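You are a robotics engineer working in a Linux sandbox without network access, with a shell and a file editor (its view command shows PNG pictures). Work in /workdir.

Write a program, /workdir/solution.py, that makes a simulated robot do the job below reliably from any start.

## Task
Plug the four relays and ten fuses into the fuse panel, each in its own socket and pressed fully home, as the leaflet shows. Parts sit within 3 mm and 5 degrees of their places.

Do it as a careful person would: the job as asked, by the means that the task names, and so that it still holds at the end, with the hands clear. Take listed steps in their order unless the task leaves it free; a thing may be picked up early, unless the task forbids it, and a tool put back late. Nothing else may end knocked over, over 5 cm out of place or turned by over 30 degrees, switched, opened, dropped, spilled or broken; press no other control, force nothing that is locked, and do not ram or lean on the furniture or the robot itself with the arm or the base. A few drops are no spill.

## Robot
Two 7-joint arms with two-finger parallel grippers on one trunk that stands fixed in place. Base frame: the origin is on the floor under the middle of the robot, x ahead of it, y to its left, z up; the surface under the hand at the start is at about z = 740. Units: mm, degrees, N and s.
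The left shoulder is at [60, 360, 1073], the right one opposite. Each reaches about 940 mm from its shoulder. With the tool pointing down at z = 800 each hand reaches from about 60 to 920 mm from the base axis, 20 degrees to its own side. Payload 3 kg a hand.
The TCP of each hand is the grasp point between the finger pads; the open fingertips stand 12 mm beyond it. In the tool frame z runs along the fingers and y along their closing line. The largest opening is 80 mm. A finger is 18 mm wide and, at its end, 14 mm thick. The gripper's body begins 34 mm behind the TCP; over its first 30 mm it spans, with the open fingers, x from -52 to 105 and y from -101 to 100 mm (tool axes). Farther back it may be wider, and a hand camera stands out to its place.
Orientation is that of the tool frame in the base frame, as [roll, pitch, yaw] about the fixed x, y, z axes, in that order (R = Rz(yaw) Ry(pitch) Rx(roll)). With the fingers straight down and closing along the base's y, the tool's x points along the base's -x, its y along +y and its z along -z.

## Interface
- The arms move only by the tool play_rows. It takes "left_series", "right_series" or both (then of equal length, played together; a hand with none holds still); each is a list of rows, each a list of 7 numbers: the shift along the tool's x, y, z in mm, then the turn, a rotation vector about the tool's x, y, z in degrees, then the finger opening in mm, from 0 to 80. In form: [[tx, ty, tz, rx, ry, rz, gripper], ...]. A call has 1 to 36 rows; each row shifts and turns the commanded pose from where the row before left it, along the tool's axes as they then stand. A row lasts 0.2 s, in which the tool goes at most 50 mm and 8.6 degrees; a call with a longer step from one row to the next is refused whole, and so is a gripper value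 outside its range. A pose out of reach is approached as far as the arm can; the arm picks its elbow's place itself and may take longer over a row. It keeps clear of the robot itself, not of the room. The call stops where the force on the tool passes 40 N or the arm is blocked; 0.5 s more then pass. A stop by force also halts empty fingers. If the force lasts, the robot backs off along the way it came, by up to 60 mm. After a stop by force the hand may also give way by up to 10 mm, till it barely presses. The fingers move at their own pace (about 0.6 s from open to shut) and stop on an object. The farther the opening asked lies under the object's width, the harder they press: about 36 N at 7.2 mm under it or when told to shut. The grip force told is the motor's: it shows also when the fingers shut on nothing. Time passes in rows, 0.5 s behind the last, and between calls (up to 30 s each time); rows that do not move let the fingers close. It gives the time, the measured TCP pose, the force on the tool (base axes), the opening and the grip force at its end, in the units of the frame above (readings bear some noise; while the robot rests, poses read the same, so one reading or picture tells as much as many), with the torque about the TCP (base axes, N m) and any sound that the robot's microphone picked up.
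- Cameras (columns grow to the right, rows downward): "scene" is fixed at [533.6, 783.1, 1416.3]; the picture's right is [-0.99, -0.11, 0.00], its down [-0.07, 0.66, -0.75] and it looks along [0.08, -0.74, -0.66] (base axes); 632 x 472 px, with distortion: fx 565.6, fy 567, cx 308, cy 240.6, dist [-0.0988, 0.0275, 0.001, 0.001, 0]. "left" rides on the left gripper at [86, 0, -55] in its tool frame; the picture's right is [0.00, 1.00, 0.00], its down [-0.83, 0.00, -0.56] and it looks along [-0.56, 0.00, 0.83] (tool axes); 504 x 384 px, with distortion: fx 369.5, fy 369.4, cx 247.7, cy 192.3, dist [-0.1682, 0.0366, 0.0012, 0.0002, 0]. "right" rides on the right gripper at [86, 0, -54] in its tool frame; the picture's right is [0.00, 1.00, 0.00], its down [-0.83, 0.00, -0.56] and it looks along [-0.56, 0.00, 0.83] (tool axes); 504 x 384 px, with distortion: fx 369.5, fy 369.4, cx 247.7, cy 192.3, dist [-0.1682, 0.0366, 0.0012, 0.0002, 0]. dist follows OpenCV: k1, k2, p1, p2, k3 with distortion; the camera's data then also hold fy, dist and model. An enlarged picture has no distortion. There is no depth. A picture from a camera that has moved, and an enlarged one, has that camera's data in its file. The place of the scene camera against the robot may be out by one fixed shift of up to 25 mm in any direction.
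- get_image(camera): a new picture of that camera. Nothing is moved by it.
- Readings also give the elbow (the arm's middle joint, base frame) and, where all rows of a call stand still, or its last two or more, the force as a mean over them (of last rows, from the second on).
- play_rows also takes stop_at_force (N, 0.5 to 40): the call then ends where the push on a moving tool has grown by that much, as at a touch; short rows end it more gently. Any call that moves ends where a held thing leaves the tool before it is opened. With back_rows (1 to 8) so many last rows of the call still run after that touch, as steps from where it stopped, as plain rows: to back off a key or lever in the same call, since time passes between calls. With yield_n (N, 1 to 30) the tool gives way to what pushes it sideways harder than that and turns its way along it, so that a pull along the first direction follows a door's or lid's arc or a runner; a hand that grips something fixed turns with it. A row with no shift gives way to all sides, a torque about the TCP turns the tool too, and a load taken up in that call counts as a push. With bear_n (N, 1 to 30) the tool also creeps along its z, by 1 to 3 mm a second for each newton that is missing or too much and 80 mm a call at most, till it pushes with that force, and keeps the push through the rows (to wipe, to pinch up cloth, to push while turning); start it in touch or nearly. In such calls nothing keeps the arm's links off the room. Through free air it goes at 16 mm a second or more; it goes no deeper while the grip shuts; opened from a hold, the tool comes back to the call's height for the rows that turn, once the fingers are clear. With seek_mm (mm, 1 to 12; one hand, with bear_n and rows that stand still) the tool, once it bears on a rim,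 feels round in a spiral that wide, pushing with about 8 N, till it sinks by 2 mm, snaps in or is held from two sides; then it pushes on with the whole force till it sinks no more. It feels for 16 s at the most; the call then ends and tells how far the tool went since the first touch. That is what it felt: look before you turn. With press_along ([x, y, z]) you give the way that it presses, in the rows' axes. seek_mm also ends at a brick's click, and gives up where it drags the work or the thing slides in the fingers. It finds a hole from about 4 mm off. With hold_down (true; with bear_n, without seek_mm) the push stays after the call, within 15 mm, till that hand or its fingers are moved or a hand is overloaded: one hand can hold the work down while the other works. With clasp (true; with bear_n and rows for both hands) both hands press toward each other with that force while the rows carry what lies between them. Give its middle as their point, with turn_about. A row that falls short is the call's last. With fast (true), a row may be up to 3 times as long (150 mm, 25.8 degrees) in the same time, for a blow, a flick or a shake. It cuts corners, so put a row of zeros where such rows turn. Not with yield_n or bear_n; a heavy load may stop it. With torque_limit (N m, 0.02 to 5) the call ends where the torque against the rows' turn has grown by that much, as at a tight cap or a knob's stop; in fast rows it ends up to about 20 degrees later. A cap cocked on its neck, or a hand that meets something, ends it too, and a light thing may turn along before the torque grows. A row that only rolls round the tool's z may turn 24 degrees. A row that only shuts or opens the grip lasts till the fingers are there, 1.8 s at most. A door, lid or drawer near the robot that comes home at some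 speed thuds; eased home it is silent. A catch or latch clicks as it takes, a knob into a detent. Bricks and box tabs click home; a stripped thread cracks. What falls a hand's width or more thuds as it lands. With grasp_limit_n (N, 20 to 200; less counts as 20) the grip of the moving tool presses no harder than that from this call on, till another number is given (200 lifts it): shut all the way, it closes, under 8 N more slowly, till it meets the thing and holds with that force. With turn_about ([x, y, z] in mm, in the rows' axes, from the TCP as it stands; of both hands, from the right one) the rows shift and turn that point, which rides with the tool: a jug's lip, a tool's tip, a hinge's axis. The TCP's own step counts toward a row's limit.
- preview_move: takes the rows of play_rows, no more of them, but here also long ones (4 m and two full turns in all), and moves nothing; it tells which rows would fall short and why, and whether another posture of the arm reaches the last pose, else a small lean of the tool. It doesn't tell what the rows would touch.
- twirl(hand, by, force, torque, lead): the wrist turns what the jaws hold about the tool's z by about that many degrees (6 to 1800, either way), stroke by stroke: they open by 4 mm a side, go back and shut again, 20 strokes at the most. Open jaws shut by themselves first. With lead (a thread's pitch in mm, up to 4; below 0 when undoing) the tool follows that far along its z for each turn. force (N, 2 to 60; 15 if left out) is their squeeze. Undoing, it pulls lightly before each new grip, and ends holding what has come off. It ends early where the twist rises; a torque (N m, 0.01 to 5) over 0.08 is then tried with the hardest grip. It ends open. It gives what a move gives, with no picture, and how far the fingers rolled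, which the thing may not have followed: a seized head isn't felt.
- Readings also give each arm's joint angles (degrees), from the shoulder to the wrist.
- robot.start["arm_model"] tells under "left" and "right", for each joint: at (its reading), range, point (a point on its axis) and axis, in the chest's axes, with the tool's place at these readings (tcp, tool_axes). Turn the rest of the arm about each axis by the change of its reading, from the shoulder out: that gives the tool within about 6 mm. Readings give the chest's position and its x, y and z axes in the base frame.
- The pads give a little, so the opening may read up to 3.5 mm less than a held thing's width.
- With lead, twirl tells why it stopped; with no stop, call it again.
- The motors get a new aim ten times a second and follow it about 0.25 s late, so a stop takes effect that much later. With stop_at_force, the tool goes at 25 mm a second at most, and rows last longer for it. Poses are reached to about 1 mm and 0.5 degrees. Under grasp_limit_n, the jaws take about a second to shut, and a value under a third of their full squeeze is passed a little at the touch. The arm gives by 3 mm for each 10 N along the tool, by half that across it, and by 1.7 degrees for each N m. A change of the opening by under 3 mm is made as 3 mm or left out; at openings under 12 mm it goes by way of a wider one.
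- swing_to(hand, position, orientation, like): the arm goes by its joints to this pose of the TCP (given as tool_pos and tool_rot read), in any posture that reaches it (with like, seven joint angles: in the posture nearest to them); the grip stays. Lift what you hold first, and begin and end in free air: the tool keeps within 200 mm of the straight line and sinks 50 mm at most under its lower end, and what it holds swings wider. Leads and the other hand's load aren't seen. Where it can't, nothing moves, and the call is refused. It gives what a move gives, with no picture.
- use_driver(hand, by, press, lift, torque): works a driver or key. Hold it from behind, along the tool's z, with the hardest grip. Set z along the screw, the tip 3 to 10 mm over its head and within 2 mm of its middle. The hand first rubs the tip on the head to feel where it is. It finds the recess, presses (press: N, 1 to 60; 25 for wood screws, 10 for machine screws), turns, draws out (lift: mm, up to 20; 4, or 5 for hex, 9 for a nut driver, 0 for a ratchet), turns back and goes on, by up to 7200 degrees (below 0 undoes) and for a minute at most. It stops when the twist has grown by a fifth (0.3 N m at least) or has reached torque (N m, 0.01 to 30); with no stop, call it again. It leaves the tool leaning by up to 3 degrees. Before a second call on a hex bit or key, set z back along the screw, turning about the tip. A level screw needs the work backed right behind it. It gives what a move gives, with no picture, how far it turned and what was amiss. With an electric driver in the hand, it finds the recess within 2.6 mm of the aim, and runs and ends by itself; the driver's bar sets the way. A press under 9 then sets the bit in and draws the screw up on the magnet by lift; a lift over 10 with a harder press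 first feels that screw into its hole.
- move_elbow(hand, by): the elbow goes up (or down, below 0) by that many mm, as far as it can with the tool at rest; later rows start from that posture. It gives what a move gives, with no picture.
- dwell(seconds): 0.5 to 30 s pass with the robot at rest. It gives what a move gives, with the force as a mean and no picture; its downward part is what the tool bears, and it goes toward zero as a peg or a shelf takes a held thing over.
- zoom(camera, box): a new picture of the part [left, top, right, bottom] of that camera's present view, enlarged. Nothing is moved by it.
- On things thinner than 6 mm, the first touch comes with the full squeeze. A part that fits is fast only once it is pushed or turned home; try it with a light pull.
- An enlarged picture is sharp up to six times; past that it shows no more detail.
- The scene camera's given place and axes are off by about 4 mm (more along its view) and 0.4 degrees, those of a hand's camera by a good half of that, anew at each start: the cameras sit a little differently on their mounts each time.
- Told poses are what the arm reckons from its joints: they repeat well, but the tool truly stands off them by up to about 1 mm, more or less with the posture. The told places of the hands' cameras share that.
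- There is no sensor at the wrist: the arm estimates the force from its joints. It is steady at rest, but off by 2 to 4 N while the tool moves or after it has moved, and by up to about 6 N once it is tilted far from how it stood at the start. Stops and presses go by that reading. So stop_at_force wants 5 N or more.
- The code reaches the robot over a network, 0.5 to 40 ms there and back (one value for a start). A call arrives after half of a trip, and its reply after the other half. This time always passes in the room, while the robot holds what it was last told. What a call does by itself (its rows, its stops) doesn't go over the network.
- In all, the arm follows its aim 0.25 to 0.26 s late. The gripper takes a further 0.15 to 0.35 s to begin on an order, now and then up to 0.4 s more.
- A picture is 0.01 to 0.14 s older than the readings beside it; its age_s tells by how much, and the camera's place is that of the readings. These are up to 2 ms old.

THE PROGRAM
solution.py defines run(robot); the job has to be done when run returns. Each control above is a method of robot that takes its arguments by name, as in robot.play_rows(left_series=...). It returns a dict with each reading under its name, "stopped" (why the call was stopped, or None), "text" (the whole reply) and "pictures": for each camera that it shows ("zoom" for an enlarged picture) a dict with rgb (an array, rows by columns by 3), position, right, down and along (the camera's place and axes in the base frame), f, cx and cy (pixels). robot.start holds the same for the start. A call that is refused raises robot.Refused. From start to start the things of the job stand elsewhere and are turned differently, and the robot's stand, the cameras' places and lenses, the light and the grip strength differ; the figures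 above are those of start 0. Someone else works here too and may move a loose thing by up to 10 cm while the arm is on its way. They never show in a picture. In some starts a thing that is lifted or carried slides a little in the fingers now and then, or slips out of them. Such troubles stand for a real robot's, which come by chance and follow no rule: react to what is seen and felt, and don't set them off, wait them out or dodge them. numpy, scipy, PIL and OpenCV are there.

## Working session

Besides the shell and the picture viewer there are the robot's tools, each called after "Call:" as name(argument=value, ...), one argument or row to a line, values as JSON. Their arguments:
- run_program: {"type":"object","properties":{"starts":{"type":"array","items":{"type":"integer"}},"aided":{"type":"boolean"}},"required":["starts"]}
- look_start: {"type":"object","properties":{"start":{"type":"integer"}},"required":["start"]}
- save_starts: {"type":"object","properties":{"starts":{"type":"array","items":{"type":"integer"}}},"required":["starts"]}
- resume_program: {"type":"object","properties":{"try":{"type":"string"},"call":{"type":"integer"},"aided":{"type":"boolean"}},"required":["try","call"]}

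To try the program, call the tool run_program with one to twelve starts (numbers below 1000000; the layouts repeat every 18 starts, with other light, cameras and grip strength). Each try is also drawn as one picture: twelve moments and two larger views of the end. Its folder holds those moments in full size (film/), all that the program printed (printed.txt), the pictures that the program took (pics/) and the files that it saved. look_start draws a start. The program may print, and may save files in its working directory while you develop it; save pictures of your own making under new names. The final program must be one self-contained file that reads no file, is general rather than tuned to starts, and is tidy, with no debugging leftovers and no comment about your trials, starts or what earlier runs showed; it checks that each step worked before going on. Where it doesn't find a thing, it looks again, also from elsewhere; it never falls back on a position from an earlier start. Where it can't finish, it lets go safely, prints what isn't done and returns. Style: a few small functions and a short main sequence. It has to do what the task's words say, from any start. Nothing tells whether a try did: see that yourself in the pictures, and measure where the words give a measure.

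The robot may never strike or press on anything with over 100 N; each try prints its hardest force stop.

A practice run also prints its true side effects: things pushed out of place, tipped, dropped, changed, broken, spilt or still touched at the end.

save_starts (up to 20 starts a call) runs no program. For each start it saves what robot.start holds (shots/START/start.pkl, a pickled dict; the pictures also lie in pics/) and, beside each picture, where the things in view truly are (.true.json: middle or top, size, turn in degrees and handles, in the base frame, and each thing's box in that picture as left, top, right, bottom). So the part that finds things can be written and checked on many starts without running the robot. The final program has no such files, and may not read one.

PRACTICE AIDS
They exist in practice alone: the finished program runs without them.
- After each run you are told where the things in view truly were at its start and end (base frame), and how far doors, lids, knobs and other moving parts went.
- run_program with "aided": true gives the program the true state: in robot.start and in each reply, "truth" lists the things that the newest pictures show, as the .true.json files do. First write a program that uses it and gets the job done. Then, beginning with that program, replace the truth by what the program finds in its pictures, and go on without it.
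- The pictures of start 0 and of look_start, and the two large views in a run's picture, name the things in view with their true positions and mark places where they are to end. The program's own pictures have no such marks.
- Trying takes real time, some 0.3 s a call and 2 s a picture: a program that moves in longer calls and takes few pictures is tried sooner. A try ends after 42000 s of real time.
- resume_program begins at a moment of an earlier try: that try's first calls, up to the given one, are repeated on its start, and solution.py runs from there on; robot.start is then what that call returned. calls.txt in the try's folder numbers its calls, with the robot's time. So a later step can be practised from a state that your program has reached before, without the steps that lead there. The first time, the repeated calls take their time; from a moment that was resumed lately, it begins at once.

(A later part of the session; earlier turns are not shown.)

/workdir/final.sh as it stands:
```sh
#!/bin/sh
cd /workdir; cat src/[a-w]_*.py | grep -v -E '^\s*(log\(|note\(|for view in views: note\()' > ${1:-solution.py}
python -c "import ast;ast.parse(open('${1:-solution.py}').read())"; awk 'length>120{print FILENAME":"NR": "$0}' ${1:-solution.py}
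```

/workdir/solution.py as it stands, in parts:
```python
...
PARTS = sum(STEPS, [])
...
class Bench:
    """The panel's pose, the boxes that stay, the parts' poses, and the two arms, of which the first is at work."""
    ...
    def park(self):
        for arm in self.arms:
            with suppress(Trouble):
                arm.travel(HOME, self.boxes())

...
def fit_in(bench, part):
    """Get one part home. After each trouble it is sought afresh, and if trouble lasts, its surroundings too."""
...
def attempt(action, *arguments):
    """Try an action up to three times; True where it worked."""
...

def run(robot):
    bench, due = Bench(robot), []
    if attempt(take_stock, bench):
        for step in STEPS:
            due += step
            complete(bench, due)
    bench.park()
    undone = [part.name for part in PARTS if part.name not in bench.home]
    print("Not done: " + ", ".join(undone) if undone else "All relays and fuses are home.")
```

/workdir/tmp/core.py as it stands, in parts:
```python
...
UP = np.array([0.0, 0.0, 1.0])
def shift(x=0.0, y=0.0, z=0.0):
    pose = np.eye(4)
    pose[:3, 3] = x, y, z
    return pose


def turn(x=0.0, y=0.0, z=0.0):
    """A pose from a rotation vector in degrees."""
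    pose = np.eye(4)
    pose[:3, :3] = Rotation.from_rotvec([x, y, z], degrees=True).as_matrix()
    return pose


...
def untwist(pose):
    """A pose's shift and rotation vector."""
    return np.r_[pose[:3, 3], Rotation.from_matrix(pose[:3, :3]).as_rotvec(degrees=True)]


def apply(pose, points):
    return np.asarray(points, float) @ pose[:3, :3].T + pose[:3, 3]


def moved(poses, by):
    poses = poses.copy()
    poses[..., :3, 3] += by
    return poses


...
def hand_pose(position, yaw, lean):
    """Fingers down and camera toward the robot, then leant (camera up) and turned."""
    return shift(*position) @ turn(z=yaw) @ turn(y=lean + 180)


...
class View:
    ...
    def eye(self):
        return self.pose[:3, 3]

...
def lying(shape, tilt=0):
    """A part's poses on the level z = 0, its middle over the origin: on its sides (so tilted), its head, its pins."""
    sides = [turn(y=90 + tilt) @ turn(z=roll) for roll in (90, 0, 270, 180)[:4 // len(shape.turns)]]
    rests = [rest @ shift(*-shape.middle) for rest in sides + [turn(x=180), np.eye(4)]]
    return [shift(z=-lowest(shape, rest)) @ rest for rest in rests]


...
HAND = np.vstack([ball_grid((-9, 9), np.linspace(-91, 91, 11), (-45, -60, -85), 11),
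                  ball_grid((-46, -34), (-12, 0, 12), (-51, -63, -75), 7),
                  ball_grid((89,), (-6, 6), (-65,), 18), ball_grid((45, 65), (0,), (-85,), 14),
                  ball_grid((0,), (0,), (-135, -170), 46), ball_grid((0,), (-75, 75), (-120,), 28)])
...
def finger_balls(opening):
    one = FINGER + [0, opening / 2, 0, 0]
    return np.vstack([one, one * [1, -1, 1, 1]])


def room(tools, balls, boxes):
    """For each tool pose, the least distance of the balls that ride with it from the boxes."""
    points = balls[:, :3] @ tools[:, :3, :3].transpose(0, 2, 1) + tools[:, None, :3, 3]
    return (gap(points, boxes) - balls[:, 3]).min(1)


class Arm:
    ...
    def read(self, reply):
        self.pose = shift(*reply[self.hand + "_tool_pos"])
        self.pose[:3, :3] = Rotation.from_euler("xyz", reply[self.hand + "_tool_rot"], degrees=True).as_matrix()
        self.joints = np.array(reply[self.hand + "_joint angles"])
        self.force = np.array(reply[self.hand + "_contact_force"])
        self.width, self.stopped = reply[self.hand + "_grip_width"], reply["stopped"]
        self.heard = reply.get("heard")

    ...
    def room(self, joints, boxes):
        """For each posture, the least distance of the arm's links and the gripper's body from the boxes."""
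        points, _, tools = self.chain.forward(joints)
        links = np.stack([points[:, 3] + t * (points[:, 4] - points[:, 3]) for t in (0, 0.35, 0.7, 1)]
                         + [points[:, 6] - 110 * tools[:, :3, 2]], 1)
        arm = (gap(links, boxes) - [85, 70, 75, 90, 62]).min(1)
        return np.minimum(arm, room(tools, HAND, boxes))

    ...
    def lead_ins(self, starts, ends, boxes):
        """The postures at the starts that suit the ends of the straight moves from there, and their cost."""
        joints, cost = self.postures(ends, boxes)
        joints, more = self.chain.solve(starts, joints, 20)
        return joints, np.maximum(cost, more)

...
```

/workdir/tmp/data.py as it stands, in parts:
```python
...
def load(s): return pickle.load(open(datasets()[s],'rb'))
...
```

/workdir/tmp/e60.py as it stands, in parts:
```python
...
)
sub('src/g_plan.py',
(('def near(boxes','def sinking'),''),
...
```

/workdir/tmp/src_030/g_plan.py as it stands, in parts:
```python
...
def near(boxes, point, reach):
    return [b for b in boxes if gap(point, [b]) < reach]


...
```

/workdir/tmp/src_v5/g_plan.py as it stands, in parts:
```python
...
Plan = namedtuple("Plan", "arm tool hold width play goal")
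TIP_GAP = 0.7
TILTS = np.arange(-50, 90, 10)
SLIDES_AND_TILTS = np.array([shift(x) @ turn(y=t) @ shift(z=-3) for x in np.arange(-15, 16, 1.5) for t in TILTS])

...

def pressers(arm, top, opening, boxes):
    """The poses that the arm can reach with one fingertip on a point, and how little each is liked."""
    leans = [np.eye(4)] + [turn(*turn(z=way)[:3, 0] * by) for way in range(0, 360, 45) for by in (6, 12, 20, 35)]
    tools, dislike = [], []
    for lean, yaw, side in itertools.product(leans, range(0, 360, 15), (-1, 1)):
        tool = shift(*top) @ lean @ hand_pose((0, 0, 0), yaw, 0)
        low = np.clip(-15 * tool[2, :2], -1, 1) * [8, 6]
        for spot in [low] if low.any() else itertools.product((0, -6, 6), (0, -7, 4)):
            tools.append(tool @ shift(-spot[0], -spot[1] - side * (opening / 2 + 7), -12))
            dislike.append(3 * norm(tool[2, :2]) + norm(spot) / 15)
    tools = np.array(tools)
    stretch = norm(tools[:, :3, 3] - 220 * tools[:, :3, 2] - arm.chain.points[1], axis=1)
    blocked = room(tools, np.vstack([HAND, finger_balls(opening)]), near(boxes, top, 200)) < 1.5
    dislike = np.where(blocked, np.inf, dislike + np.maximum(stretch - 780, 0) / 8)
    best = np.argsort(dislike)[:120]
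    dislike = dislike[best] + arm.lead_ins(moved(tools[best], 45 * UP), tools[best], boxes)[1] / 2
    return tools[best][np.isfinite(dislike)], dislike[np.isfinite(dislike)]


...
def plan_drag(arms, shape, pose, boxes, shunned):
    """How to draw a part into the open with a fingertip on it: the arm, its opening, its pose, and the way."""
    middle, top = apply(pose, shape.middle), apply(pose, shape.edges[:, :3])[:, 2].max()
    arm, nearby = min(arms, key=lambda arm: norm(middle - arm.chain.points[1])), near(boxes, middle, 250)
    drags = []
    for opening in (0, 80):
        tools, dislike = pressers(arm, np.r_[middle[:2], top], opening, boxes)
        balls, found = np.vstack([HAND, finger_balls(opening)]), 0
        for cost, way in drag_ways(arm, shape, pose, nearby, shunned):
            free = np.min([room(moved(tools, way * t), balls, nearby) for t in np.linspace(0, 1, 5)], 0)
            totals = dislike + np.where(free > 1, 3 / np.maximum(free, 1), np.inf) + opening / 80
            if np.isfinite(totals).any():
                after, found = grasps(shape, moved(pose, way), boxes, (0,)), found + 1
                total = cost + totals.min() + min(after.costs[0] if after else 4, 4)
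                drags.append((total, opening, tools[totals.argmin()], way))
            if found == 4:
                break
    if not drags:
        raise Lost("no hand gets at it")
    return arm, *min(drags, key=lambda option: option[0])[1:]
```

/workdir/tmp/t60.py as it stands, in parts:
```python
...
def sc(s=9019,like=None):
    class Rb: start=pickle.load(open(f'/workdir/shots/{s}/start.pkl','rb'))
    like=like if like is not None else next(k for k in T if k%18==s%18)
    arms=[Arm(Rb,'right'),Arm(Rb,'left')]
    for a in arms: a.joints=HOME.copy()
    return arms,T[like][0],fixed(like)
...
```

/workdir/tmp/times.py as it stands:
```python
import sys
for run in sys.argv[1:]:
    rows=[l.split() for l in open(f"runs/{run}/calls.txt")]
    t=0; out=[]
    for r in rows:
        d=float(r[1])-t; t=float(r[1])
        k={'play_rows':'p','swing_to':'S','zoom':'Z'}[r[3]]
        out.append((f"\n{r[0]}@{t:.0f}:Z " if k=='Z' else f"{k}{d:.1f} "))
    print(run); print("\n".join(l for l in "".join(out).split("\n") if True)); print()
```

```bash
cd /workdir && python - <<'E'
p='src/g_plan.py'; s=open(p).read()
s=s.replace('''def pressers(arm, top, opening, boxes):''','''def press_point(shape, pose, shoulder):
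    """Where a fingertip is set on a part: the middle of its top, or nearer its rim at the end of the arm's reach."""
    points = apply(pose, shape.edges[:, :3])
    middle = np.r_[apply(pose, shape.middle)[:2], points[:, 2].max()]
    rim = points[points[:, 2] > middle[2] - 1.5]
    inward = (rim[norm(rim - shoulder, axis=1).argmin()] - middle) * [1, 1, 0]
    return middle + np.clip((norm(middle - shoulder) - 930) / 25, 0, 0.8) * inward


def pressers(arm, top, opening, boxes):''')
s=s.replace('''    middle, top = apply(pose, shape.middle), apply(pose, shape.edges[:, :3])[:, 2].max()
    arm, nearby = min(arms, key=lambda arm: norm(middle - arm.chain.points[1])), near(boxes, middle, 250)
    drags = []
    for opening in (0, 80):
        tools, dislike = pressers(arm, np.r_[middle[:2], top], opening, boxes)
''','''    middle, drags = apply(pose, shape.middle), []
    arm, nearby = min(arms, key=lambda arm: norm(middle - arm.chain.points[1])), near(boxes, middle, 250)
    for opening in (0, 80):
        tools, dislike = pressers(arm, press_point(shape, pose, arm.chain.points[1]), opening, boxes)
''')
open(p,'w').write(s)
E
cat dev.py | head; cd tmp; cat > t62.py <<'E'
from t60 import *
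arms,panel,fx=sc(); a=arms[1]; part=BYNAME['black relay']
for x,y in ((916,283),(940,272),(952,267),(964,262),(964,330),(972,330)):
    pose=shift(x,y,740)@turn(z=-68)@lying(part.shape)[0]
    pp=press_point(part.shape,pose,a.chain.points[1]); print('AT',x,y,pp,norm(pp-a.chain.points[1]))
    for op in (0,40,80):
        t,d=pressers(a,pp,op,fx); t2,d2=pressers(a,pp,op,[]); print(' pressers',op,len(t),len(t2))
    try: arm,op,tool,way=plan_drag(arms,part.shape,pose,fx,[]); print(' drag',op,untwist(tool),np.degrees(np.arccos(-tool[2,2])),way)
    except Lost as e: print(' ',e)
E
time python t62.py
```

```text
import sys,pickle,glob,importlib,time
import numpy as np, cv2
src=''.join(open(f).read() for f in sorted(glob.glob('/workdir/src/[a-w]_*.py')))
open('/workdir/tmp/core.py','w').write(src); sys.path.insert(0,'/workdir/tmp')
from core import *
np.set_printoptions(precision=2,suppress=True,linewidth=200)
def toview(d,cast=None):
    v=View.__new__(View); v.__dict__.update(d); v.fingers=[Box(*b) for b in d['fingers']]
    v.develop(cast if cast is not None else d.get('cast',np.zeros(2))); return v
def grid(ims,nc,out='/workdir/tmp/v.png',size=(504,384)):
AT 916 283 [916.   283.   766.75] 912.3023306448362
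 pressers 0 87 113
 pressers 40 67 116
 pressers 80 86 109
 drag 0 [910.96 283.   777.68 116.4  116.4   20.53] 20.00000000000001 [-80.   0.   0.]
AT 940 272 [936.25 273.32 766.75] 932.1741945165803
 pressers 0 11 47
 pressers 40 11 62
 pressers 80 16 89
 drag 0 [941.53 276.86 785.1   56.13 135.51  17.7 ] 34.999999999999986 [-77.27  20.71   0.  ]
AT 952 267 [940.67 271.   766.75] 936.5482236889675
 pressers 0 5 38
 pressers 40 5 42
 pressers 80 9 73
 drag 0 [934.69 278.98 777.21 122.3   93.84  38.56] 34.999999999999986 [-69.28  40.     0.  ]
AT 964 262 [951.12 266.55 766.75] 946.8070580922193
 pressers 0 0 1
 pressers 40 0 15
 pressers 80 0 44
  no hand gets at it
AT 964 330 [951.12 334.55 766.75] 942.5273630219693
 pressers 0 13 13
 pressers 40 9 21
 pressers 80 13 56
 drag 0 [943.42 334.55 776.01 107.28 107.28  33.83] 34.999999999999986 [-80.   0.   0.]
AT 972 330 [959.12 334.55 766.75] 950.092909743433
 pressers 0 0 0
 pressers 40 3 12
 pressers 80 8 41
 drag 80 [925.65 301.54 781.17  56.13 135.51 -17.7 ] 35.0 [-80.   0.   0.]
real	1m6.711s
user	1m4.537s
sys	0m0.816s
```

```bash
cd /workdir/tmp; cat > t63.py <<'E'
from t60 import *
arms,panel,fx=sc(); a=arms[1]; part=BYNAME['black relay']
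pose=shift(964,262,740)@turn(z=-68)@lying(part.shape)[0]
pp=press_point(part.shape,pose,a.chain.points[1]); rng=np.random.default_rng(0)
for op in (0,20,40,60,80):
    T_=[];I=[]
    for k in range(30000):
        way,by,yaw,side=rng.uniform(0,360),rng.uniform(5,60),rng.uniform(0,360),rng.choice((-1,1))
        tool=shift(*pp)@turn(*turn(z=way)[:3,0]*by)@hand_pose((0,0,0),yaw,0)
        low=np.clip(-15*tool[2,:2],-1,1)*[8,6]
        T_.append(tool@shift(-low[0],-low[1]-side*(op/2+7),-12)); I.append((way,by,yaw,side))
    T_=np.array(T_);I=np.array(I)
    fr=room(T_,np.vstack([HAND,finger_balls(op)]),near(fx,pp,200)); 
    st=norm(T_[:,:3,3]-220*T_[:,:3,2]-a.chain.points[1],axis=1)
    m=np.flatnonzero(fr>1.5); m=m[np.argsort(st[m])[:200]]
    c=a.lead_ins(moved(T_[m],45*UP),T_[m],fx)[1]; ok=np.isfinite(c)
    print(op,len(m),st[m].min(),st[m].max(),ok.sum())
    for k,cc in list(zip(m[ok],c[ok]))[:6]: print('   ',I[k].round(),st[k].round(),fr[k].round(1),cc.round(1))
E
time python t63.py
```

```text
0 200 724.8296885518461 765.7861930851351 130
    [252.  60. 167.  -1.] 725.0 7.1 5.1
    [256.  59. 151.  -1.] 726.0 4.1 5.3
    [256.  58. 154.  -1.] 727.0 3.8 5.7
    [249.  60. 168.  -1.] 728.0 9.7 4.4
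    [248.  59. 163.  -1.] 729.0 10.8 4.0
    [255.  59. 137.   1.] 730.0 6.8 4.9
20 200 726.0597007193077 768.8131192282317 107
    [253.  58. 146.  -1.] 726.0 5.1 3.9
    [248.  56. 157.  -1.] 733.0 3.6 3.8
    [249.  59. 161.   1.] 736.0 8.5 5.9
    [238.  59. 155.  -1.] 737.0 4.0 2.8
    [249.  51. 122.  -1.] 737.0 4.0 2.7
    [250.  52. 148.  -1.] 738.0 4.6 4.2
40 200 733.1907834697246 773.8174889238279 46
    [238.  59. 131.  -1.] 736.0 1.7 2.6
    [238.  56. 126.  -1.] 738.0 3.3 2.4
    [236.  56. 128.  -1.] 741.0 3.9 2.4
    [244.  45. 118.  -1.] 746.0 3.7 2.3
    [239.  59.  24.   1.] 746.0 4.1 2.9
    [239.  46. 113.  -1.] 748.0 4.5 2.2
60 200 735.888944967456 781.6280318070161 18
    [243.  59. 229.  -1.] 747.0 4.8 4.5
    [242.  60. 231.  -1.] 748.0 3.4 4.7
    [242.  58.  69.   1.] 751.0 5.4 4.6
    [237.  59. 216.  -1.] 753.0 6.1 4.7
    [239.  59. 242.  -1.] 753.0 3.9 4.5
    [238.  58. 241.  -1.] 755.0 4.6 4.8
80 200 733.5345588697271 780.0739022810685 34
    [224.  59. 147.  -1.] 744.0 3.3 2.1
    [221.  55. 139.  -1.] 750.0 6.2 2.0
    [241.  59.  46.   1.] 750.0 4.2 4.5
    [221.  58. 131.  -1.] 751.0 5.3 2.0
    [222.  51. 144.  -1.] 756.0 2.7 2.5
    [219.  50. 134.  -1.] 758.0 7.4 2.1
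real	0m44.877s
user	0m37.273s
sys	0m7.520s
```

```bash
cd /workdir && python - <<'E'
p='src/g_plan.py'; s=open(p).read()
s=s.replace('''    leans = [np.eye(4)] + [turn(*turn(z=way)[:3, 0] * by) for way in range(0, 360, 45) for by in (6, 12, 20, 35)]
''','''    angles = (6, 12, 20, 35) if norm(top - arm.chain.points[1]) < FULL_REACH else (20, 35, 48, 60)
    leans = [np.eye(4)] + [turn(*turn(z=way)[:3, 0] * by) for way in range(0, 360, 45) for by in angles]
''')
s=s.replace("(norm(middle - shoulder) - 930) / 25","(norm(middle - shoulder) - FULL_REACH) / 25")
s=s.replace("TIP_GAP = 0.7\n","TIP_GAP = 0.7\nFULL_REACH = 925.0\n")
open(p,'w').write(s)
E
cd tmp; sed -i 's/for op in (0,40,80)/for op in (0,80)/' t62.py; time python t62.py; time timeout 500 python t61.py
```

```text
AT 916 283 [916.   283.   766.75] 912.3023306448362
 pressers 0 87 113
 pressers 80 86 109
 drag 0 [910.96 283.   777.68 116.4  116.4   20.53] 20.00000000000001 [-80.   0.   0.]
AT 940 272 [933.03 274.46 766.75] 929.043202139634
 pressers 0 72 116
 pressers 80 63 107
 drag 0 [931.41 269.59 780.27  37.72 140.78  11.89] 35.0 [-77.27  20.71   0.  ]
AT 952 267 [939.12 271.55 766.75] 935.0379683783627
 pressers 0 37 106
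 pressers 80 40 107
 drag 0 [944.4  275.08 785.1   56.13 135.51  17.7 ] 34.999999999999986 [-77.27  20.71   0.  ]
AT 964 262 [951.12 266.55 766.75] 946.8070580922193
 pressers 0 3 55
 pressers 80 1 87
 drag 0 [941.65 266.12 779.68 128.75 -53.33  74.33] 59.999999999999986 [-77.27  20.71   0.  ]
AT 964 330 [951.12 334.55 766.75] 942.5273630219693
 pressers 0 43 82
 pressers 80 52 98
 drag 0 [943.42 334.55 776.01 107.28 107.28  33.83] 34.999999999999986 [-80.   0.   0.]
AT 972 330 [959.12 334.55 766.75] 950.092909743433
 pressers 0 20 37
 pressers 80 32 85
 drag 0 [954.5  339.41 779.56 149.    39.92  66.34] 47.99999999999999 [-80.   0.   0.]
144 3919
time 4.73551660279433 9.115919351577759
905 29 29
915 34 33
925 27 27
935 15 15
945 13 13
955 11 10
965 5 5
975 3 3
985 2 2
995 2 0
1005 3 0
1015 0 0
1025 0 0
fail share 7 0.001786169941311559
3 green maxi fuse [ 958. -311.  744.] 958 leaflet 44.0
13 green blade fuse [847. -21. 743.] 919 leaflet 63.0
real	0m58.589s
user	0m57.765s
sys	0m0.700s

real	6m14.596s
user	11m6.048s
sys	0m5.153s
```

```bash
cd /workdir && ./final.sh && python tmp/lint.py solution.py | grep -v shadows; diff solution.py tmp/final_v5.py
```

```text
unused globals ['run']
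long fit_about 28
unused attrs set()
functions 162
892d891
< FULL_REACH = 925.0
1046,1054d1044
< def press_point(shape, pose, shoulder):
<     """Where a fingertip is set on a part: the middle of its top, or nearer its rim at the end of the arm's reach."""
<     points = apply(pose, shape.edges[:, :3])
<     middle = np.r_[apply(pose, shape.middle)[:2], points[:, 2].max()]
<     rim = points[points[:, 2] > middle[2] - 1.5]
<     inward = (rim[norm(rim - shoulder, axis=1).argmin()] - middle) * [1, 1, 0]
<     return middle + np.clip((norm(middle - shoulder) - FULL_REACH) / 25, 0, 0.8) * inward
< 
< 
1057,1058c1047
<     angles = (6, 12, 20, 35) if norm(top - arm.chain.points[1]) < FULL_REACH else (20, 35, 48, 60)
<     leans = [np.eye(4)] + [turn(*turn(z=way)[:3, 0] * by) for way in range(0, 360, 45) for by in angles]
---
>     leans = [np.eye(4)] + [turn(*turn(z=way)[:3, 0] * by) for way in range(0, 360, 45) for by in (6, 12, 20, 35)]
1090c1079
<     middle, drags = apply(pose, shape.middle), []
---
>     middle, top = apply(pose, shape.middle), apply(pose, shape.edges[:, :3])[:, 2].max()
1091a1081
>     drags = []
1093c1083
<         tools, dislike = pressers(arm, press_point(shape, pose, arm.chain.points[1]), opening, boxes)
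---
>         tools, dislike = pressers(arm, np.r_[middle[:2], top], opening, boxes)
```

Call:
run_program(
  starts=[9019],
)

```text
start 9019: the program ran to its end; ended at 1297 s after 859 calls; force stops 0; side effects: none; picture: runs/059_start9019/film.png
truly, at the start (base frame, mm): black relay middle [916.0, 283.0, 754.0], turned -68.0 degrees; green relay middle [519.0, 340.0, 754.0], turned 81.0 degrees; grey relay middle [518.0, 167.0, 754.0], turned 163.0 degrees; yellow relay middle [526.0, 224.0, 754.0], turned -73.0 degrees; blue maxi fuse middle [784.0, -281.0, 744.0], turned -110.0 degrees; orange maxi fuse middle [500.0, 16.0, 744.0], turned -128.0 degrees; green maxi fuse middle [833.0, -404.0, 744.0], turned 12.0 degrees; red maxi fuse middle [626.0, -171.0, 744.0], turned -113.0 degrees; yellow blade fuse middle [670.0, -398.0, 743.0], turned 22.0 degrees; red blade fuse middle [786.0, -224.0, 743.0], turned -137.0 degrees; green blade fuse middle [765.0, -162.0, 743.0], turned 129.0 degrees; brown blade fuse middle [537.0, -227.0, 743.0], turned 174.0 degrees; blue blade fuse middle [596.0, -226.0, 743.0], turned -35.0 degrees; purple blade fuse middle [533.0, -136.0, 743.0], turned -83.0 degrees; fuse holder middle [685.0, -275.0, 749.0], turned -90.0 degrees; relay holder middle [685.0, 255.0, 749.0], turned -90.0 degrees
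truly, at the end (base frame, mm): black relay middle [719.0, 78.0, 797.0], turned -90.0 degrees; green relay middle [719.0, 26.0, 797.0], turned -90.0 degrees; grey relay middle [719.0, -26.0, 797.0], turned -90.0 degrees; yellow relay middle [719.0, -78.0, 797.0], turned -90.0 degrees; blue maxi fuse middle [661.0, 92.0, 795.0], turned -90.0 degrees; orange maxi fuse middle [661.0, 66.0, 795.0], turned -90.0 degrees; green maxi fuse middle [661.0, 40.0, 795.0], turned -90.0 degrees; red maxi fuse middle [661.0, 14.0, 795.0], turned -90.0 degrees; yellow blade fuse middle [661.0, -18.0, 793.0], turned -90.0 degrees; red blade fuse middle [661.0, -35.0, 793.0], turned -90.0 degrees; green blade fuse middle [661.0, -51.0, 793.0], turned -90.0 degrees; brown blade fuse middle [661.0, -68.0, 793.0], turned -90.0 degrees; blue blade fuse middle [661.0, -84.0, 793.0], turned -90.0 degrees; purple blade fuse middle [661.0, -100.0, 793.0], turned -90.0 degrees
blue blade fuse: it is not where it was; trying again
All relays and fuses are home.
```

```bash
cd /workdir; ./final.sh tmp/final_v6.py && cmp solution.py tmp/final_v6.py && rm -rf tmp/src_v6 && cp -r src tmp/src_v6 && echo saved; cat runs/059_start9019/printed.txt; python tmp/times.py 059_start9019 | awk -F@ '$1>=118 && $1<=230' | cut -c1-200
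```

```text
saved
blue blade fuse: it is not where it was; trying again
All relays and fuses are home.
119@242:Z S2.1 
121@244:Z S7.8 
123@252:Z S4.7 
125@256:Z p17.6 S3.3 p2.1 p1.6 p7.2 p0.9 S2.0 
133@291:Z S3.4 
135@295:Z S6.4 p1.2 
138@302:Z p3.1 p0.9 p1.2 p1.4 S1.3 S3.0 p1.8 p1.5 p1.6 p1.1 S2.3 
150@321:Z S5.2 S4.1 p1.9 
154@333:Z p2.9 p1.1 p1.2 p1.3 S1.3 S4.2 S1.0 p1.5 p2.0 
164@349:Z p1.7 p0.7 p0.8 p0.7 p0.7 p0.8 p0.7 p0.8 p0.7 p0.7 p0.8 p0.7 p0.8 p0.7 p0.7 p0.8 p0.7 p0.8 p0.7 p1.5 p1.5 p1.1 S5.7 S3.6 p1.2 
190@379:Z p3.8 p0.9 p1.2 p1.3 S1.2 S2.6 p1.7 p1.6 p1.8 p1.2 S2.1 
202@398:Z S5.2 S4.8 p1.2 
206@410:Z p2.8 p1.2 p1.1 p1.4 S2.1 S2.4 S2.4 S1.1 p1.5 p1.9 
217@427:Z p1.7 p0.7 p0.9 p0.7 p0.8 p0.7 p0.7 p0.8 p0.7 p0.8 p0.7 p0.8 p0.7 p0.7 p0.8 p0.7 p0.8 p0.7 p0.7 p0.8 p1.5 p1.4 p1.3 S4.1 S2.6 p1.2 
```

View /workdir/runs/059_start9019/film.png

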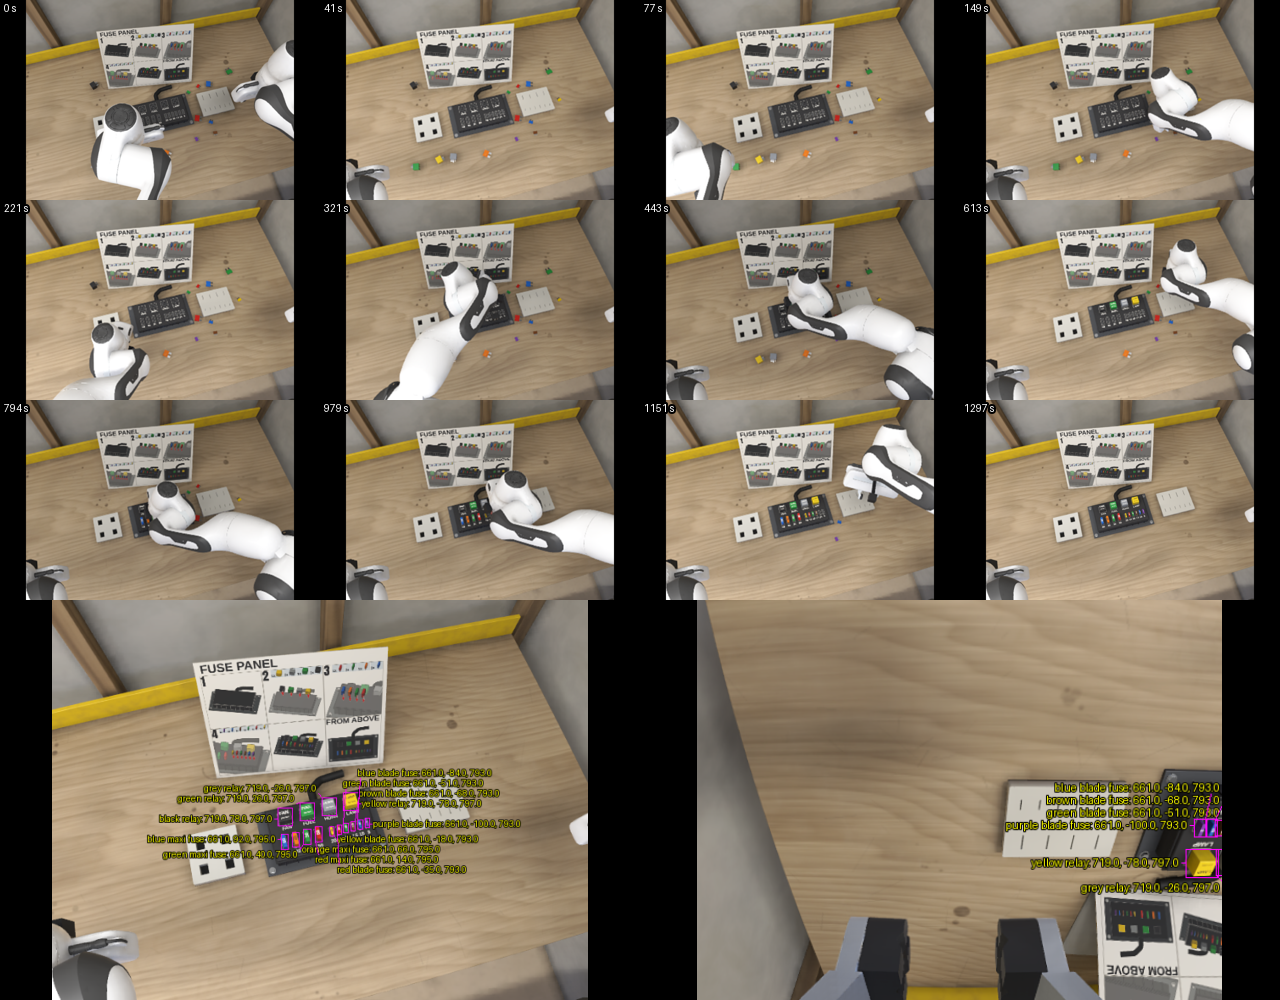

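```bash
cd /workdir && python - <<'E'
import pickle, numpy as np
st=pickle.load(open('shots/9019/start.pkl','rb'))
def lit(v):
    if isinstance(v,dict): return {k:lit(x) for k,x in v.items() if k not in('rgb','text')}
    if isinstance(v,np.ndarray): return v.tolist()
    if isinstance(v,(list,tuple)): return [lit(x) for x in v]
    if isinstance(v,np.generic): return v.item()
    return v
src=open('tmp/final_v6.py').read()
src=src[:src.index('def run(robot):')]+'START = '+repr(lit(st))+'''
class Proxy:
    def __init__(self, robot): self.real, self.start = robot, START
    def __getattr__(self, name): return getattr(self.real, name)

def run(robot):
    for hand in ("left", "right"): START["pictures"][hand]["rgb"] = np.zeros((384, 504, 3))
    bench = Bench(Proxy(robot))
    for arm in bench.arms:
        arm.read(robot.start); arm.aim = arm.pose
    global plan_drag
    inner = plan_drag
    def plan_drag(arms, shape, pose, boxes, shunned):
        found = inner(arms, shape, pose, boxes, shunned)
        print("drag from", apply(pose, shape.middle).round(1), "opening", found[1], "lean", np.degrees(np.arccos(-found[2][2, 2])).round(), "way", found[3].round())
        return found
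    attempt(take_stock, bench)
    fit_in(bench, PARTS[0])
    bench.park()
    print(bench.home)
'''
open('solution.py','w').write(src)
E
python -c "import ast;ast.parse(open('/workdir/solution.py').read())" && echo ok
```

```text
ok
```

Call:
resume_program(
  try="041_start9019",
  call=132,
)

```text
start 9019: the program ran to its end; ended at 971 s after 234 calls; force stops 0; side effects: none; picture: runs/060_start9019/film.png
truly, at the start (base frame, mm): black relay middle [916.0, 283.0, 754.0], turned -68.0 degrees; green relay middle [519.0, 340.0, 754.0], turned 81.0 degrees; grey relay middle [518.0, 167.0, 754.0], turned 163.0 degrees; yellow relay middle [526.0, 224.0, 754.0], turned -73.0 degrees; blue maxi fuse middle [784.0, -281.0, 744.0], turned -110.0 degrees; orange maxi fuse middle [500.0, 16.0, 744.0], turned -128.0 degrees; green maxi fuse middle [833.0, -404.0, 744.0], turned 12.0 degrees; red maxi fuse middle [626.0, -171.0, 744.0], turned -113.0 degrees; yellow blade fuse middle [670.0, -398.0, 743.0], turned 22.0 degrees; red blade fuse middle [786.0, -224.0, 743.0], turned -137.0 degrees; green blade fuse middle [765.0, -162.0, 743.0], turned 129.0 degrees; brown blade fuse middle [537.0, -227.0, 743.0], turned 174.0 degrees; blue blade fuse middle [596.0, -226.0, 743.0], turned -35.0 degrees; purple blade fuse middle [533.0, -136.0, 743.0], turned -83.0 degrees; fuse holder middle [685.0, -275.0, 749.0], turned -90.0 degrees; relay holder middle [685.0, 255.0, 749.0], turned -90.0 degrees
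truly, at the end (base frame, mm): black relay middle [978.0, 277.0, 754.0], turned -57.0 degrees; green relay middle [519.0, 340.0, 754.0], turned 81.0 degrees; grey relay middle [518.0, 167.0, 754.0], turned 163.0 degrees; yellow relay middle [526.0, 224.0, 754.0], turned -73.0 degrees; blue maxi fuse middle [784.0, -281.0, 744.0], turned -110.0 degrees; orange maxi fuse middle [500.0, 16.0, 744.0], turned -128.0 degrees; green maxi fuse middle [833.0, -404.0, 744.0], turned 12.0 degrees; red maxi fuse middle [626.0, -171.0, 744.0], turned -113.0 degrees; yellow blade fuse middle [670.0, -398.0, 743.0], turned 22.0 degrees; red blade fuse middle [786.0, -224.0, 743.0], turned -137.0 degrees; green blade fuse middle [765.0, -162.0, 743.0], turned 129.0 degrees; brown blade fuse middle [537.0, -227.0, 743.0], turned 174.0 degrees; blue blade fuse middle [596.0, -226.0, 743.0], turned -35.0 degrees; purple blade fuse middle [533.0, -136.0, 743.0], turned -83.0 degrees
drag from [962.4 268.  754.3] opening 0 lean 35.0 way [-77.  21.   0.]
drag from [964.9 267.9 754.3] opening 0 lean 60.0 way [-77.  21.   0.]
drag from [967.7 273.5 754.3] opening 80 lean 48.0 way [-77.  21.   0.]
black relay: it is not found
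set()
```

```bash
cd /workdir && python tmp/times.py 060_start9019 | tail -n 62 | head -40 | cut -c1-200; ls runs/060_start9019/pics | wc -l; ls runs/060_start9019/pics | sed -n '100,160p' | tr '\n' ' '; grep -n "def drag" -A 18 src/j_job.py
```

```text
216@497:Z S5.1 
218@502:Z S2.2 
220@504:Z S4.4 
222@509:Z S2.9 
224@512:Z S7.9 
226@520:Z S3.0 
228@522:Z S6.4 
230@529:Z S2.9 
232@532:Z S10.8 
234@543:Z S4.5 
236@547:Z S5.8 
238@553:Z S2.3 
240@555:Z S5.2 S3.1 
243@564:Z S4.5 
245@568:Z S9.6 
247@578:Z S4.4 
249@582:Z S11.9 
251@594:Z S1.3 
253@595:Z S6.8 
255@602:Z S5.4 
257@608:Z p12.9 S3.5 p2.1 p1.6 p7.2 p1.1 S1.9 
265@638:Z S1.5 S2.9 
268@642:Z S7.0 
270@649:Z S3.8 
272@653:Z S6.8 
274@660:Z S2.1 
276@662:Z p20.3 S2.7 S6.6 S1.7 p2.1 p1.7 p7.1 p1.1 S5.7 
286@711:Z S1.7 S2.9 
289@716:Z S7.3 
291@723:Z S3.7 
293@727:Z S6.1 
295@733:Z S1.9 
297@735:Z p21.4 S2.3 p2.2 p1.7 p7.3 p1.1 S2.8 
305@774:Z S1.5 S2.8 
308@778:Z S6.4 
310@784:Z S3.6 
312@788:Z S8.4 
314@797:Z S2.3 
316@799:Z S3.9 
318@803:Z S2.4 
194
285_zoom.png 287_zoom.json 287_zoom.png 290_zoom.json 290_zoom.png 292_zoom.json 292_zoom.png 294_zoom.json 294_zoom.png 296_zoom.json 296_zoom.png 298_zoom.json 298_zoom.png 300_zoom.json 300_zoom.png 309_zoom.json 309_zoom.png 312_zoom.json 312_zoom.png 314_zoom.json 314_zoom.png 317_zoom.json 317_zoom.png 319_zoom.json 319_zoom.png 321_zoom.json 321_zoom.png 332_zoom.json 332_zoom.png 335_zoom.json 335_zoom.png 337_zoom.json 337_zoom.png 339_zoom.json 339_zoom.png 342_zoom.json 342_zoom.png 344_zoom.json 344_zoom.png 353_zoom.json 353_zoom.png 356_zoom.json 356_zoom.png 358_zoom.json 358_zoom.png 360_zoom.json 360_zoom.png 362_zoom.json 362_zoom.png 364_zoom.json 364_zoom.png 366_zoom.json 366_zoom.png 368_zoom.json 368_zoom.png 370_zoom.json 370_zoom.png 373_zoom.json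 373_zoom.png 376_zoom.json 376_zoom.png 207:def drag(bench, part):
208-    """Draw a part that the fingers can't take toward the open table."""
209-    pose = bench.poses[part.name]
210-    arm, opening, tool, way = plan_drag(bench.arms, part.shape, pose, bench.boxes(part), bench.shunned)
211-    bench.shunned.append(tool)
212-    bench.use(arm).grip(opening)
213-    arm.approach(moved(tool, 45 * UP), tool, bench.boxes())
214-    land(arm, tool, 6, 4)
215-    log("drag", part.name, arm.hand, opening, untwist(tool), way, bool(arm.stopped), (arm.pose - tool)[:3, 3])
216-    if arm.pose[2, 3] > tool[2, 3] + 8:
217-        raise Trouble("the fingers met something")
218-    arm.line(moved(arm.aim, -2 * UP), moved(arm.aim, way - 2 * UP), step=2.5, stop_at_force=15)
219-    log(" dragged", (arm.pose - tool)[:3, 3], arm.force, arm.stopped)
220-    bench.poses[part.name] = moved(pose, (arm.pose - tool)[:3, 3] * [1, 1, 0])
221-    arm.line(moved(arm.aim, 50 * UP))
222-
223-
224-def set_down(bench, part):
225-    """Lay the held part on a free spot of the table, or else on what is under it."""
```

```bash
cd /workdir && cp solution.py tmp/resume_test.py && cat > solution.py <<'E'
def run(robot):
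    print(robot.start["stopped"])
    print(robot.start["text"][:600])
E
sed -n 256,264p runs/060_start9019/calls.txt
```

```text
256 607.5 s swing_to
257 607.6 s zoom
258 620.5 s play_rows
259 624.0 s swing_to
260 626.1 s play_rows
261 627.7 s play_rows
262 634.9 s play_rows
263 636.0 s play_rows
264 637.9 s swing_to
```

Call:
resume_program(
  try="060_start9019",
  call=261,
)

```text
start 9019: the program ran to its end; ended at 628 s after 0 calls; force stops 0; side effects: none; picture: runs/061_start9019/film.png
truly, at the start (base frame, mm): black relay middle [916.0, 283.0, 754.0], turned -68.0 degrees; green relay middle [519.0, 340.0, 754.0], turned 81.0 degrees; grey relay middle [518.0, 167.0, 754.0], turned 163.0 degrees; yellow relay middle [526.0, 224.0, 754.0], turned -73.0 degrees; blue maxi fuse middle [784.0, -281.0, 744.0], turned -110.0 degrees; orange maxi fuse middle [500.0, 16.0, 744.0], turned -128.0 degrees; green maxi fuse middle [833.0, -404.0, 744.0], turned 12.0 degrees; red maxi fuse middle [626.0, -171.0, 744.0], turned -113.0 degrees; yellow blade fuse middle [670.0, -398.0, 743.0], turned 22.0 degrees; red blade fuse middle [786.0, -224.0, 743.0], turned -137.0 degrees; green blade fuse middle [765.0, -162.0, 743.0], turned 129.0 degrees; brown blade fuse middle [537.0, -227.0, 743.0], turned 174.0 degrees; blue blade fuse middle [596.0, -226.0, 743.0], turned -35.0 degrees; purple blade fuse middle [533.0, -136.0, 743.0], turned -83.0 degrees; fuse holder middle [685.0, -275.0, 749.0], turned -90.0 degrees; relay holder middle [685.0, 255.0, 749.0], turned -90.0 degrees
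truly, at the end (base frame, mm): black relay middle [966.0, 261.0, 754.0], turned -68.0 degrees; green relay middle [519.0, 340.0, 754.0], turned 81.0 degrees; grey relay middle [518.0, 167.0, 754.0], turned 163.0 degrees; yellow relay middle [526.0, 224.0, 754.0], turned -73.0 degrees; blue maxi fuse middle [784.0, -281.0, 744.0], turned -110.0 degrees; orange maxi fuse middle [500.0, 16.0, 744.0], turned -128.0 degrees; green maxi fuse middle [833.0, -404.0, 744.0], turned 12.0 degrees; red maxi fuse middle [626.0, -171.0, 744.0], turned -113.0 degrees; yellow blade fuse middle [670.0, -398.0, 743.0], turned 22.0 degrees; red blade fuse middle [786.0, -224.0, 743.0], turned -137.0 degrees; green blade fuse middle [765.0, -162.0, 743.0], turned 129.0 degrees; brown blade fuse middle [537.0, -227.0, 743.0], turned 174.0 degrees; blue blade fuse middle [596.0, -226.0, 743.0], turned -35.0 degrees; purple blade fuse middle [533.0, -136.0, 743.0], turned -83.0 degrees; relay holder middle [685.0, 255.0, 749.0], turned -90.0 degrees; leaflet middle [946.0, -3.0, 873.0], turned -98.0 degrees
stopped in row 5 (left hand): the force on the tool changed by as much as was asked; the commanded pose now lies on the row's line, as far along as the tool got
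time: 627.7
left_tool_pos: [944.1, 280.6, 781.4]
left_tool_rot: [146.0, -8.3, 77.5]
left_contact_force: [1.2, -2.6, -0.5]
left_wrist_torque: [0.04, 0.07, 0.08]
left_grip_width: 0.0
left_grip_force: 28.4
left_joint angles: [5.9, 85.5, -1.7, 33.6, -3.8, 26.3, -95.9]
left_elbow: [379.9, 330.1, 1015.9]
right_tool_pos: [454.9, -422.0, 1116.9]
right_tool_rot: [-180.0, 0.0, -179.7]
right_contact_force: [-1.5, 0.8, -0.9]
right_wrist_torque: [0.02, -0.25, 0.15]
right_grip_width: 79.9
right_grip_force: 0.1
right_joint angles: [-8.6, -28.0, -0.3, 139.9, -0.1, 68.1, -9.1]
right_elbow: [-15.1, -348.9, 1390
```

```bash
cd /workdir && cp tmp/src_v5/g_plan.py src/g_plan.py && ./final.sh && cmp solution.py tmp/final_v5.py && echo "back at v5" && cd tmp && cat > t64.py <<'E'
from t60 import *
import core
arms,panel,fx=sc(); a=arms[1]; part=BYNAME['black relay']
def make(ways,angles):
    def pressers(arm, top, opening, boxes):
        leans = [np.eye(4)] + [turn(*turn(z=way)[:3, 0] * by) for way in ways for by in angles]
        tools, dislike = [], []
        for lean, yaw, side in itertools.product(leans, range(0, 360, 15), (-1, 1)):
            tool = shift(*top) @ lean @ hand_pose((0, 0, 0), yaw, 0)
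            low = np.clip(-15 * tool[2, :2], -1, 1) * [8, 6]
            for spot in [low] if low.any() else itertools.product((0, -6, 6), (0, -7, 4)):
                tools.append(tool @ shift(-spot[0], -spot[1] - side * (opening / 2 + 7), -12))
                dislike.append(3 * norm(tool[2, :2]) + norm(spot) / 15)
        tools = np.array(tools)
        stretch = norm(tools[:, :3, 3] - 220 * tools[:, :3, 2] - arm.chain.points[1], axis=1)
        blocked = room(tools, np.vstack([HAND, finger_balls(opening)]), near(boxes, top, 200)) < 1.5
        dislike = np.where(blocked, np.inf, dislike + np.maximum(stretch - 780, 0) / 8)
        best = np.argsort(dislike)[:120]
        dislike = dislike[best] + arm.lead_ins(moved(tools[best], 45 * UP), tools[best], boxes)[1] / 2
        return tools[best][np.isfinite(dislike)], dislike[np.isfinite(dislike)]
    return pressers
for ways,angles in ((range(0,360,45),(20,35,48,60)),(range(0,360,30),(35,48,60)),(range(0,360,20),(35,48,60))):
  core.pressers=make(ways,angles)
  for x,y in ((950,270),(962.4,268),(964,330)):
    pose=shift(x,y,740)@turn(z=-68)@lying(part.shape)[0]
    try: arm,op,tool,way=core.plan_drag(arms,part.shape,pose,fx,[]); print(ways,x,y,' drag',op,untwist(tool),np.degrees(np.arccos(-tool[2,2])).round(),way)
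    except Lost as e: print(ways,x,y,e)
E
time python t64.py
```

```text
back at v5
range(0, 360, 45) 950 270  drag 0 [944.02 277.99 777.21 122.3   93.84  38.56] 35.0 [-77.27  20.71   0.  ]
range(0, 360, 45) 962.4 268 no hand gets at it
range(0, 360, 45) 964 330  drag 80 [928.25 299.29 780.72 138.49 -57.37  61.66] 48.0 [-80.   0.   0.]
range(0, 360, 30) 950 270  drag 0 [943.57 268.09 779.56  66.   114.32  -0.  ] 48.0 [-77.27  20.71   0.  ]
range(0, 360, 30) 962.4 268  drag 80 [920.02 243.15 791.32 121.42 -50.3   60.2 ] 60.0 [-77.27  20.71   0.  ]
range(0, 360, 30) 964 330  drag 80 [935.16 298.53 774.93  55.56 134.13  -5.98] 35.0 [-80.   0.   0.]
range(0, 360, 20) 950 270  drag 0 [943.89 277.23 776.31 119.79  91.92  32.16] 35.0 [-77.27  20.71   0.  ]
range(0, 360, 20) 962.4 268 no hand gets at it
range(0, 360, 20) 964 330  drag 80 [935.16 298.53 774.93  55.56 134.13  -5.98] 35.0 [-80.   0.   0.]
real	0m35.697s
user	0m34.974s
sys	0m0.633s
```

```bash
cd /workdir && python - <<'E'
p='src/g_plan.py'; s=open(p).read()
s=s.replace('''    """The poses that the arm can reach with one fingertip on a point, and how little each is liked."""
    leans = [np.eye(4)] + [turn(*turn(z=way)[:3, 0] * by) for way in range(0, 360, 45) for by in (6, 12, 20, 35)]
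''','''    """The poses that the arm can reach with one fingertip on a point, and how little each is liked."""
    step, angles = (45, (6, 12, 20, 35)) if norm(top - arm.chain.points[1]) < FULL_REACH else (30, (35, 48, 60))
    leans = [np.eye(4)] + [turn(*turn(z=way)[:3, 0] * by) for way in range(0, 360, step) for by in angles]
''')
s=s.replace("TIP_GAP = 0.7\n","TIP_GAP = 0.7\nFULL_REACH = 940.0\n")
open(p,'w').write(s)
import subprocess; subprocess.run(['./final.sh','tmp/final_v7.py'])
src=open('tmp/final_v7.py').read(); old=open('tmp/resume_test.py').read()
open('solution.py','w').write(src[:src.index('def run(robot):')]+old[old.index('START = '):])
E
diff tmp/final_v5.py tmp/final_v7.py
```

```text
891a892
> FULL_REACH = 940.0
1047c1048,1049
<     leans = [np.eye(4)] + [turn(*turn(z=way)[:3, 0] * by) for way in range(0, 360, 45) for by in (6, 12, 20, 35)]
---
>     step, angles = (45, (6, 12, 20, 35)) if norm(top - arm.chain.points[1]) < FULL_REACH else (30, (35, 48, 60))
>     leans = [np.eye(4)] + [turn(*turn(z=way)[:3, 0] * by) for way in range(0, 360, step) for by in angles]
```

Call:
resume_program(
  try="041_start9019",
  call=132,
)

```text
start 9019: the program ran to its end; ended at 760 s after 191 calls; force stops 0; side effects: none; picture: runs/062_start9019/film.png
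truly, at the start (base frame, mm): black relay middle [916.0, 283.0, 754.0], turned -68.0 degrees; green relay middle [519.0, 340.0, 754.0], turned 81.0 degrees; grey relay middle [518.0, 167.0, 754.0], turned 163.0 degrees; yellow relay middle [526.0, 224.0, 754.0], turned -73.0 degrees; blue maxi fuse middle [784.0, -281.0, 744.0], turned -110.0 degrees; orange maxi fuse middle [500.0, 16.0, 744.0], turned -128.0 degrees; green maxi fuse middle [833.0, -404.0, 744.0], turned 12.0 degrees; red maxi fuse middle [626.0, -171.0, 744.0], turned -113.0 degrees; yellow blade fuse middle [670.0, -398.0, 743.0], turned 22.0 degrees; red blade fuse middle [786.0, -224.0, 743.0], turned -137.0 degrees; green blade fuse middle [765.0, -162.0, 743.0], turned 129.0 degrees; brown blade fuse middle [537.0, -227.0, 743.0], turned 174.0 degrees; blue blade fuse middle [596.0, -226.0, 743.0], turned -35.0 degrees; purple blade fuse middle [533.0, -136.0, 743.0], turned -83.0 degrees; fuse holder middle [685.0, -275.0, 749.0], turned -90.0 degrees; relay holder middle [685.0, 255.0, 749.0], turned -90.0 degrees
truly, at the end (base frame, mm): black relay middle [719.0, 78.0, 797.0], turned -90.0 degrees; green relay middle [519.0, 340.0, 754.0], turned 81.0 degrees; grey relay middle [518.0, 167.0, 754.0], turned 163.0 degrees; yellow relay middle [526.0, 224.0, 754.0], turned -73.0 degrees; blue maxi fuse middle [784.0, -281.0, 744.0], turned -110.0 degrees; orange maxi fuse middle [500.0, 16.0, 744.0], turned -128.0 degrees; green maxi fuse middle [833.0, -404.0, 744.0], turned 12.0 degrees; red maxi fuse middle [626.0, -171.0, 744.0], turned -113.0 degrees; yellow blade fuse middle [670.0, -398.0, 743.0], turned 22.0 degrees; red blade fuse middle [786.0, -224.0, 743.0], turned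 -137.0 degrees; green blade fuse middle [765.0, -162.0, 743.0], turned 129.0 degrees; brown blade fuse middle [537.0, -227.0, 743.0], turned 174.0 degrees; blue blade fuse middle [596.0, -226.0, 743.0], turned -35.0 degrees; purple blade fuse middle [533.0, -136.0, 743.0], turned -83.0 degrees
drag from [962.4 267.9 754.3] opening 80 lean 60.0 way [-77.  21.   0.]
{'black relay'}
```

```bash
cd /workdir && ./final.sh && cmp solution.py tmp/final_v7.py && rm -rf tmp/src_v7 tmp/src_v6 tmp/final_v6.py && cp -r src tmp/src_v7 && python tmp/lint.py solution.py | grep -v shadows; grep -n -E "START|Proxy|open\(|pickle|log\(\"" solution.py; ls -d runs/*_start100[0-9][0-9] 2>/dev/null
```

```text
unused globals ['run']
long fit_about 28
unused attrs set()
functions 161
```

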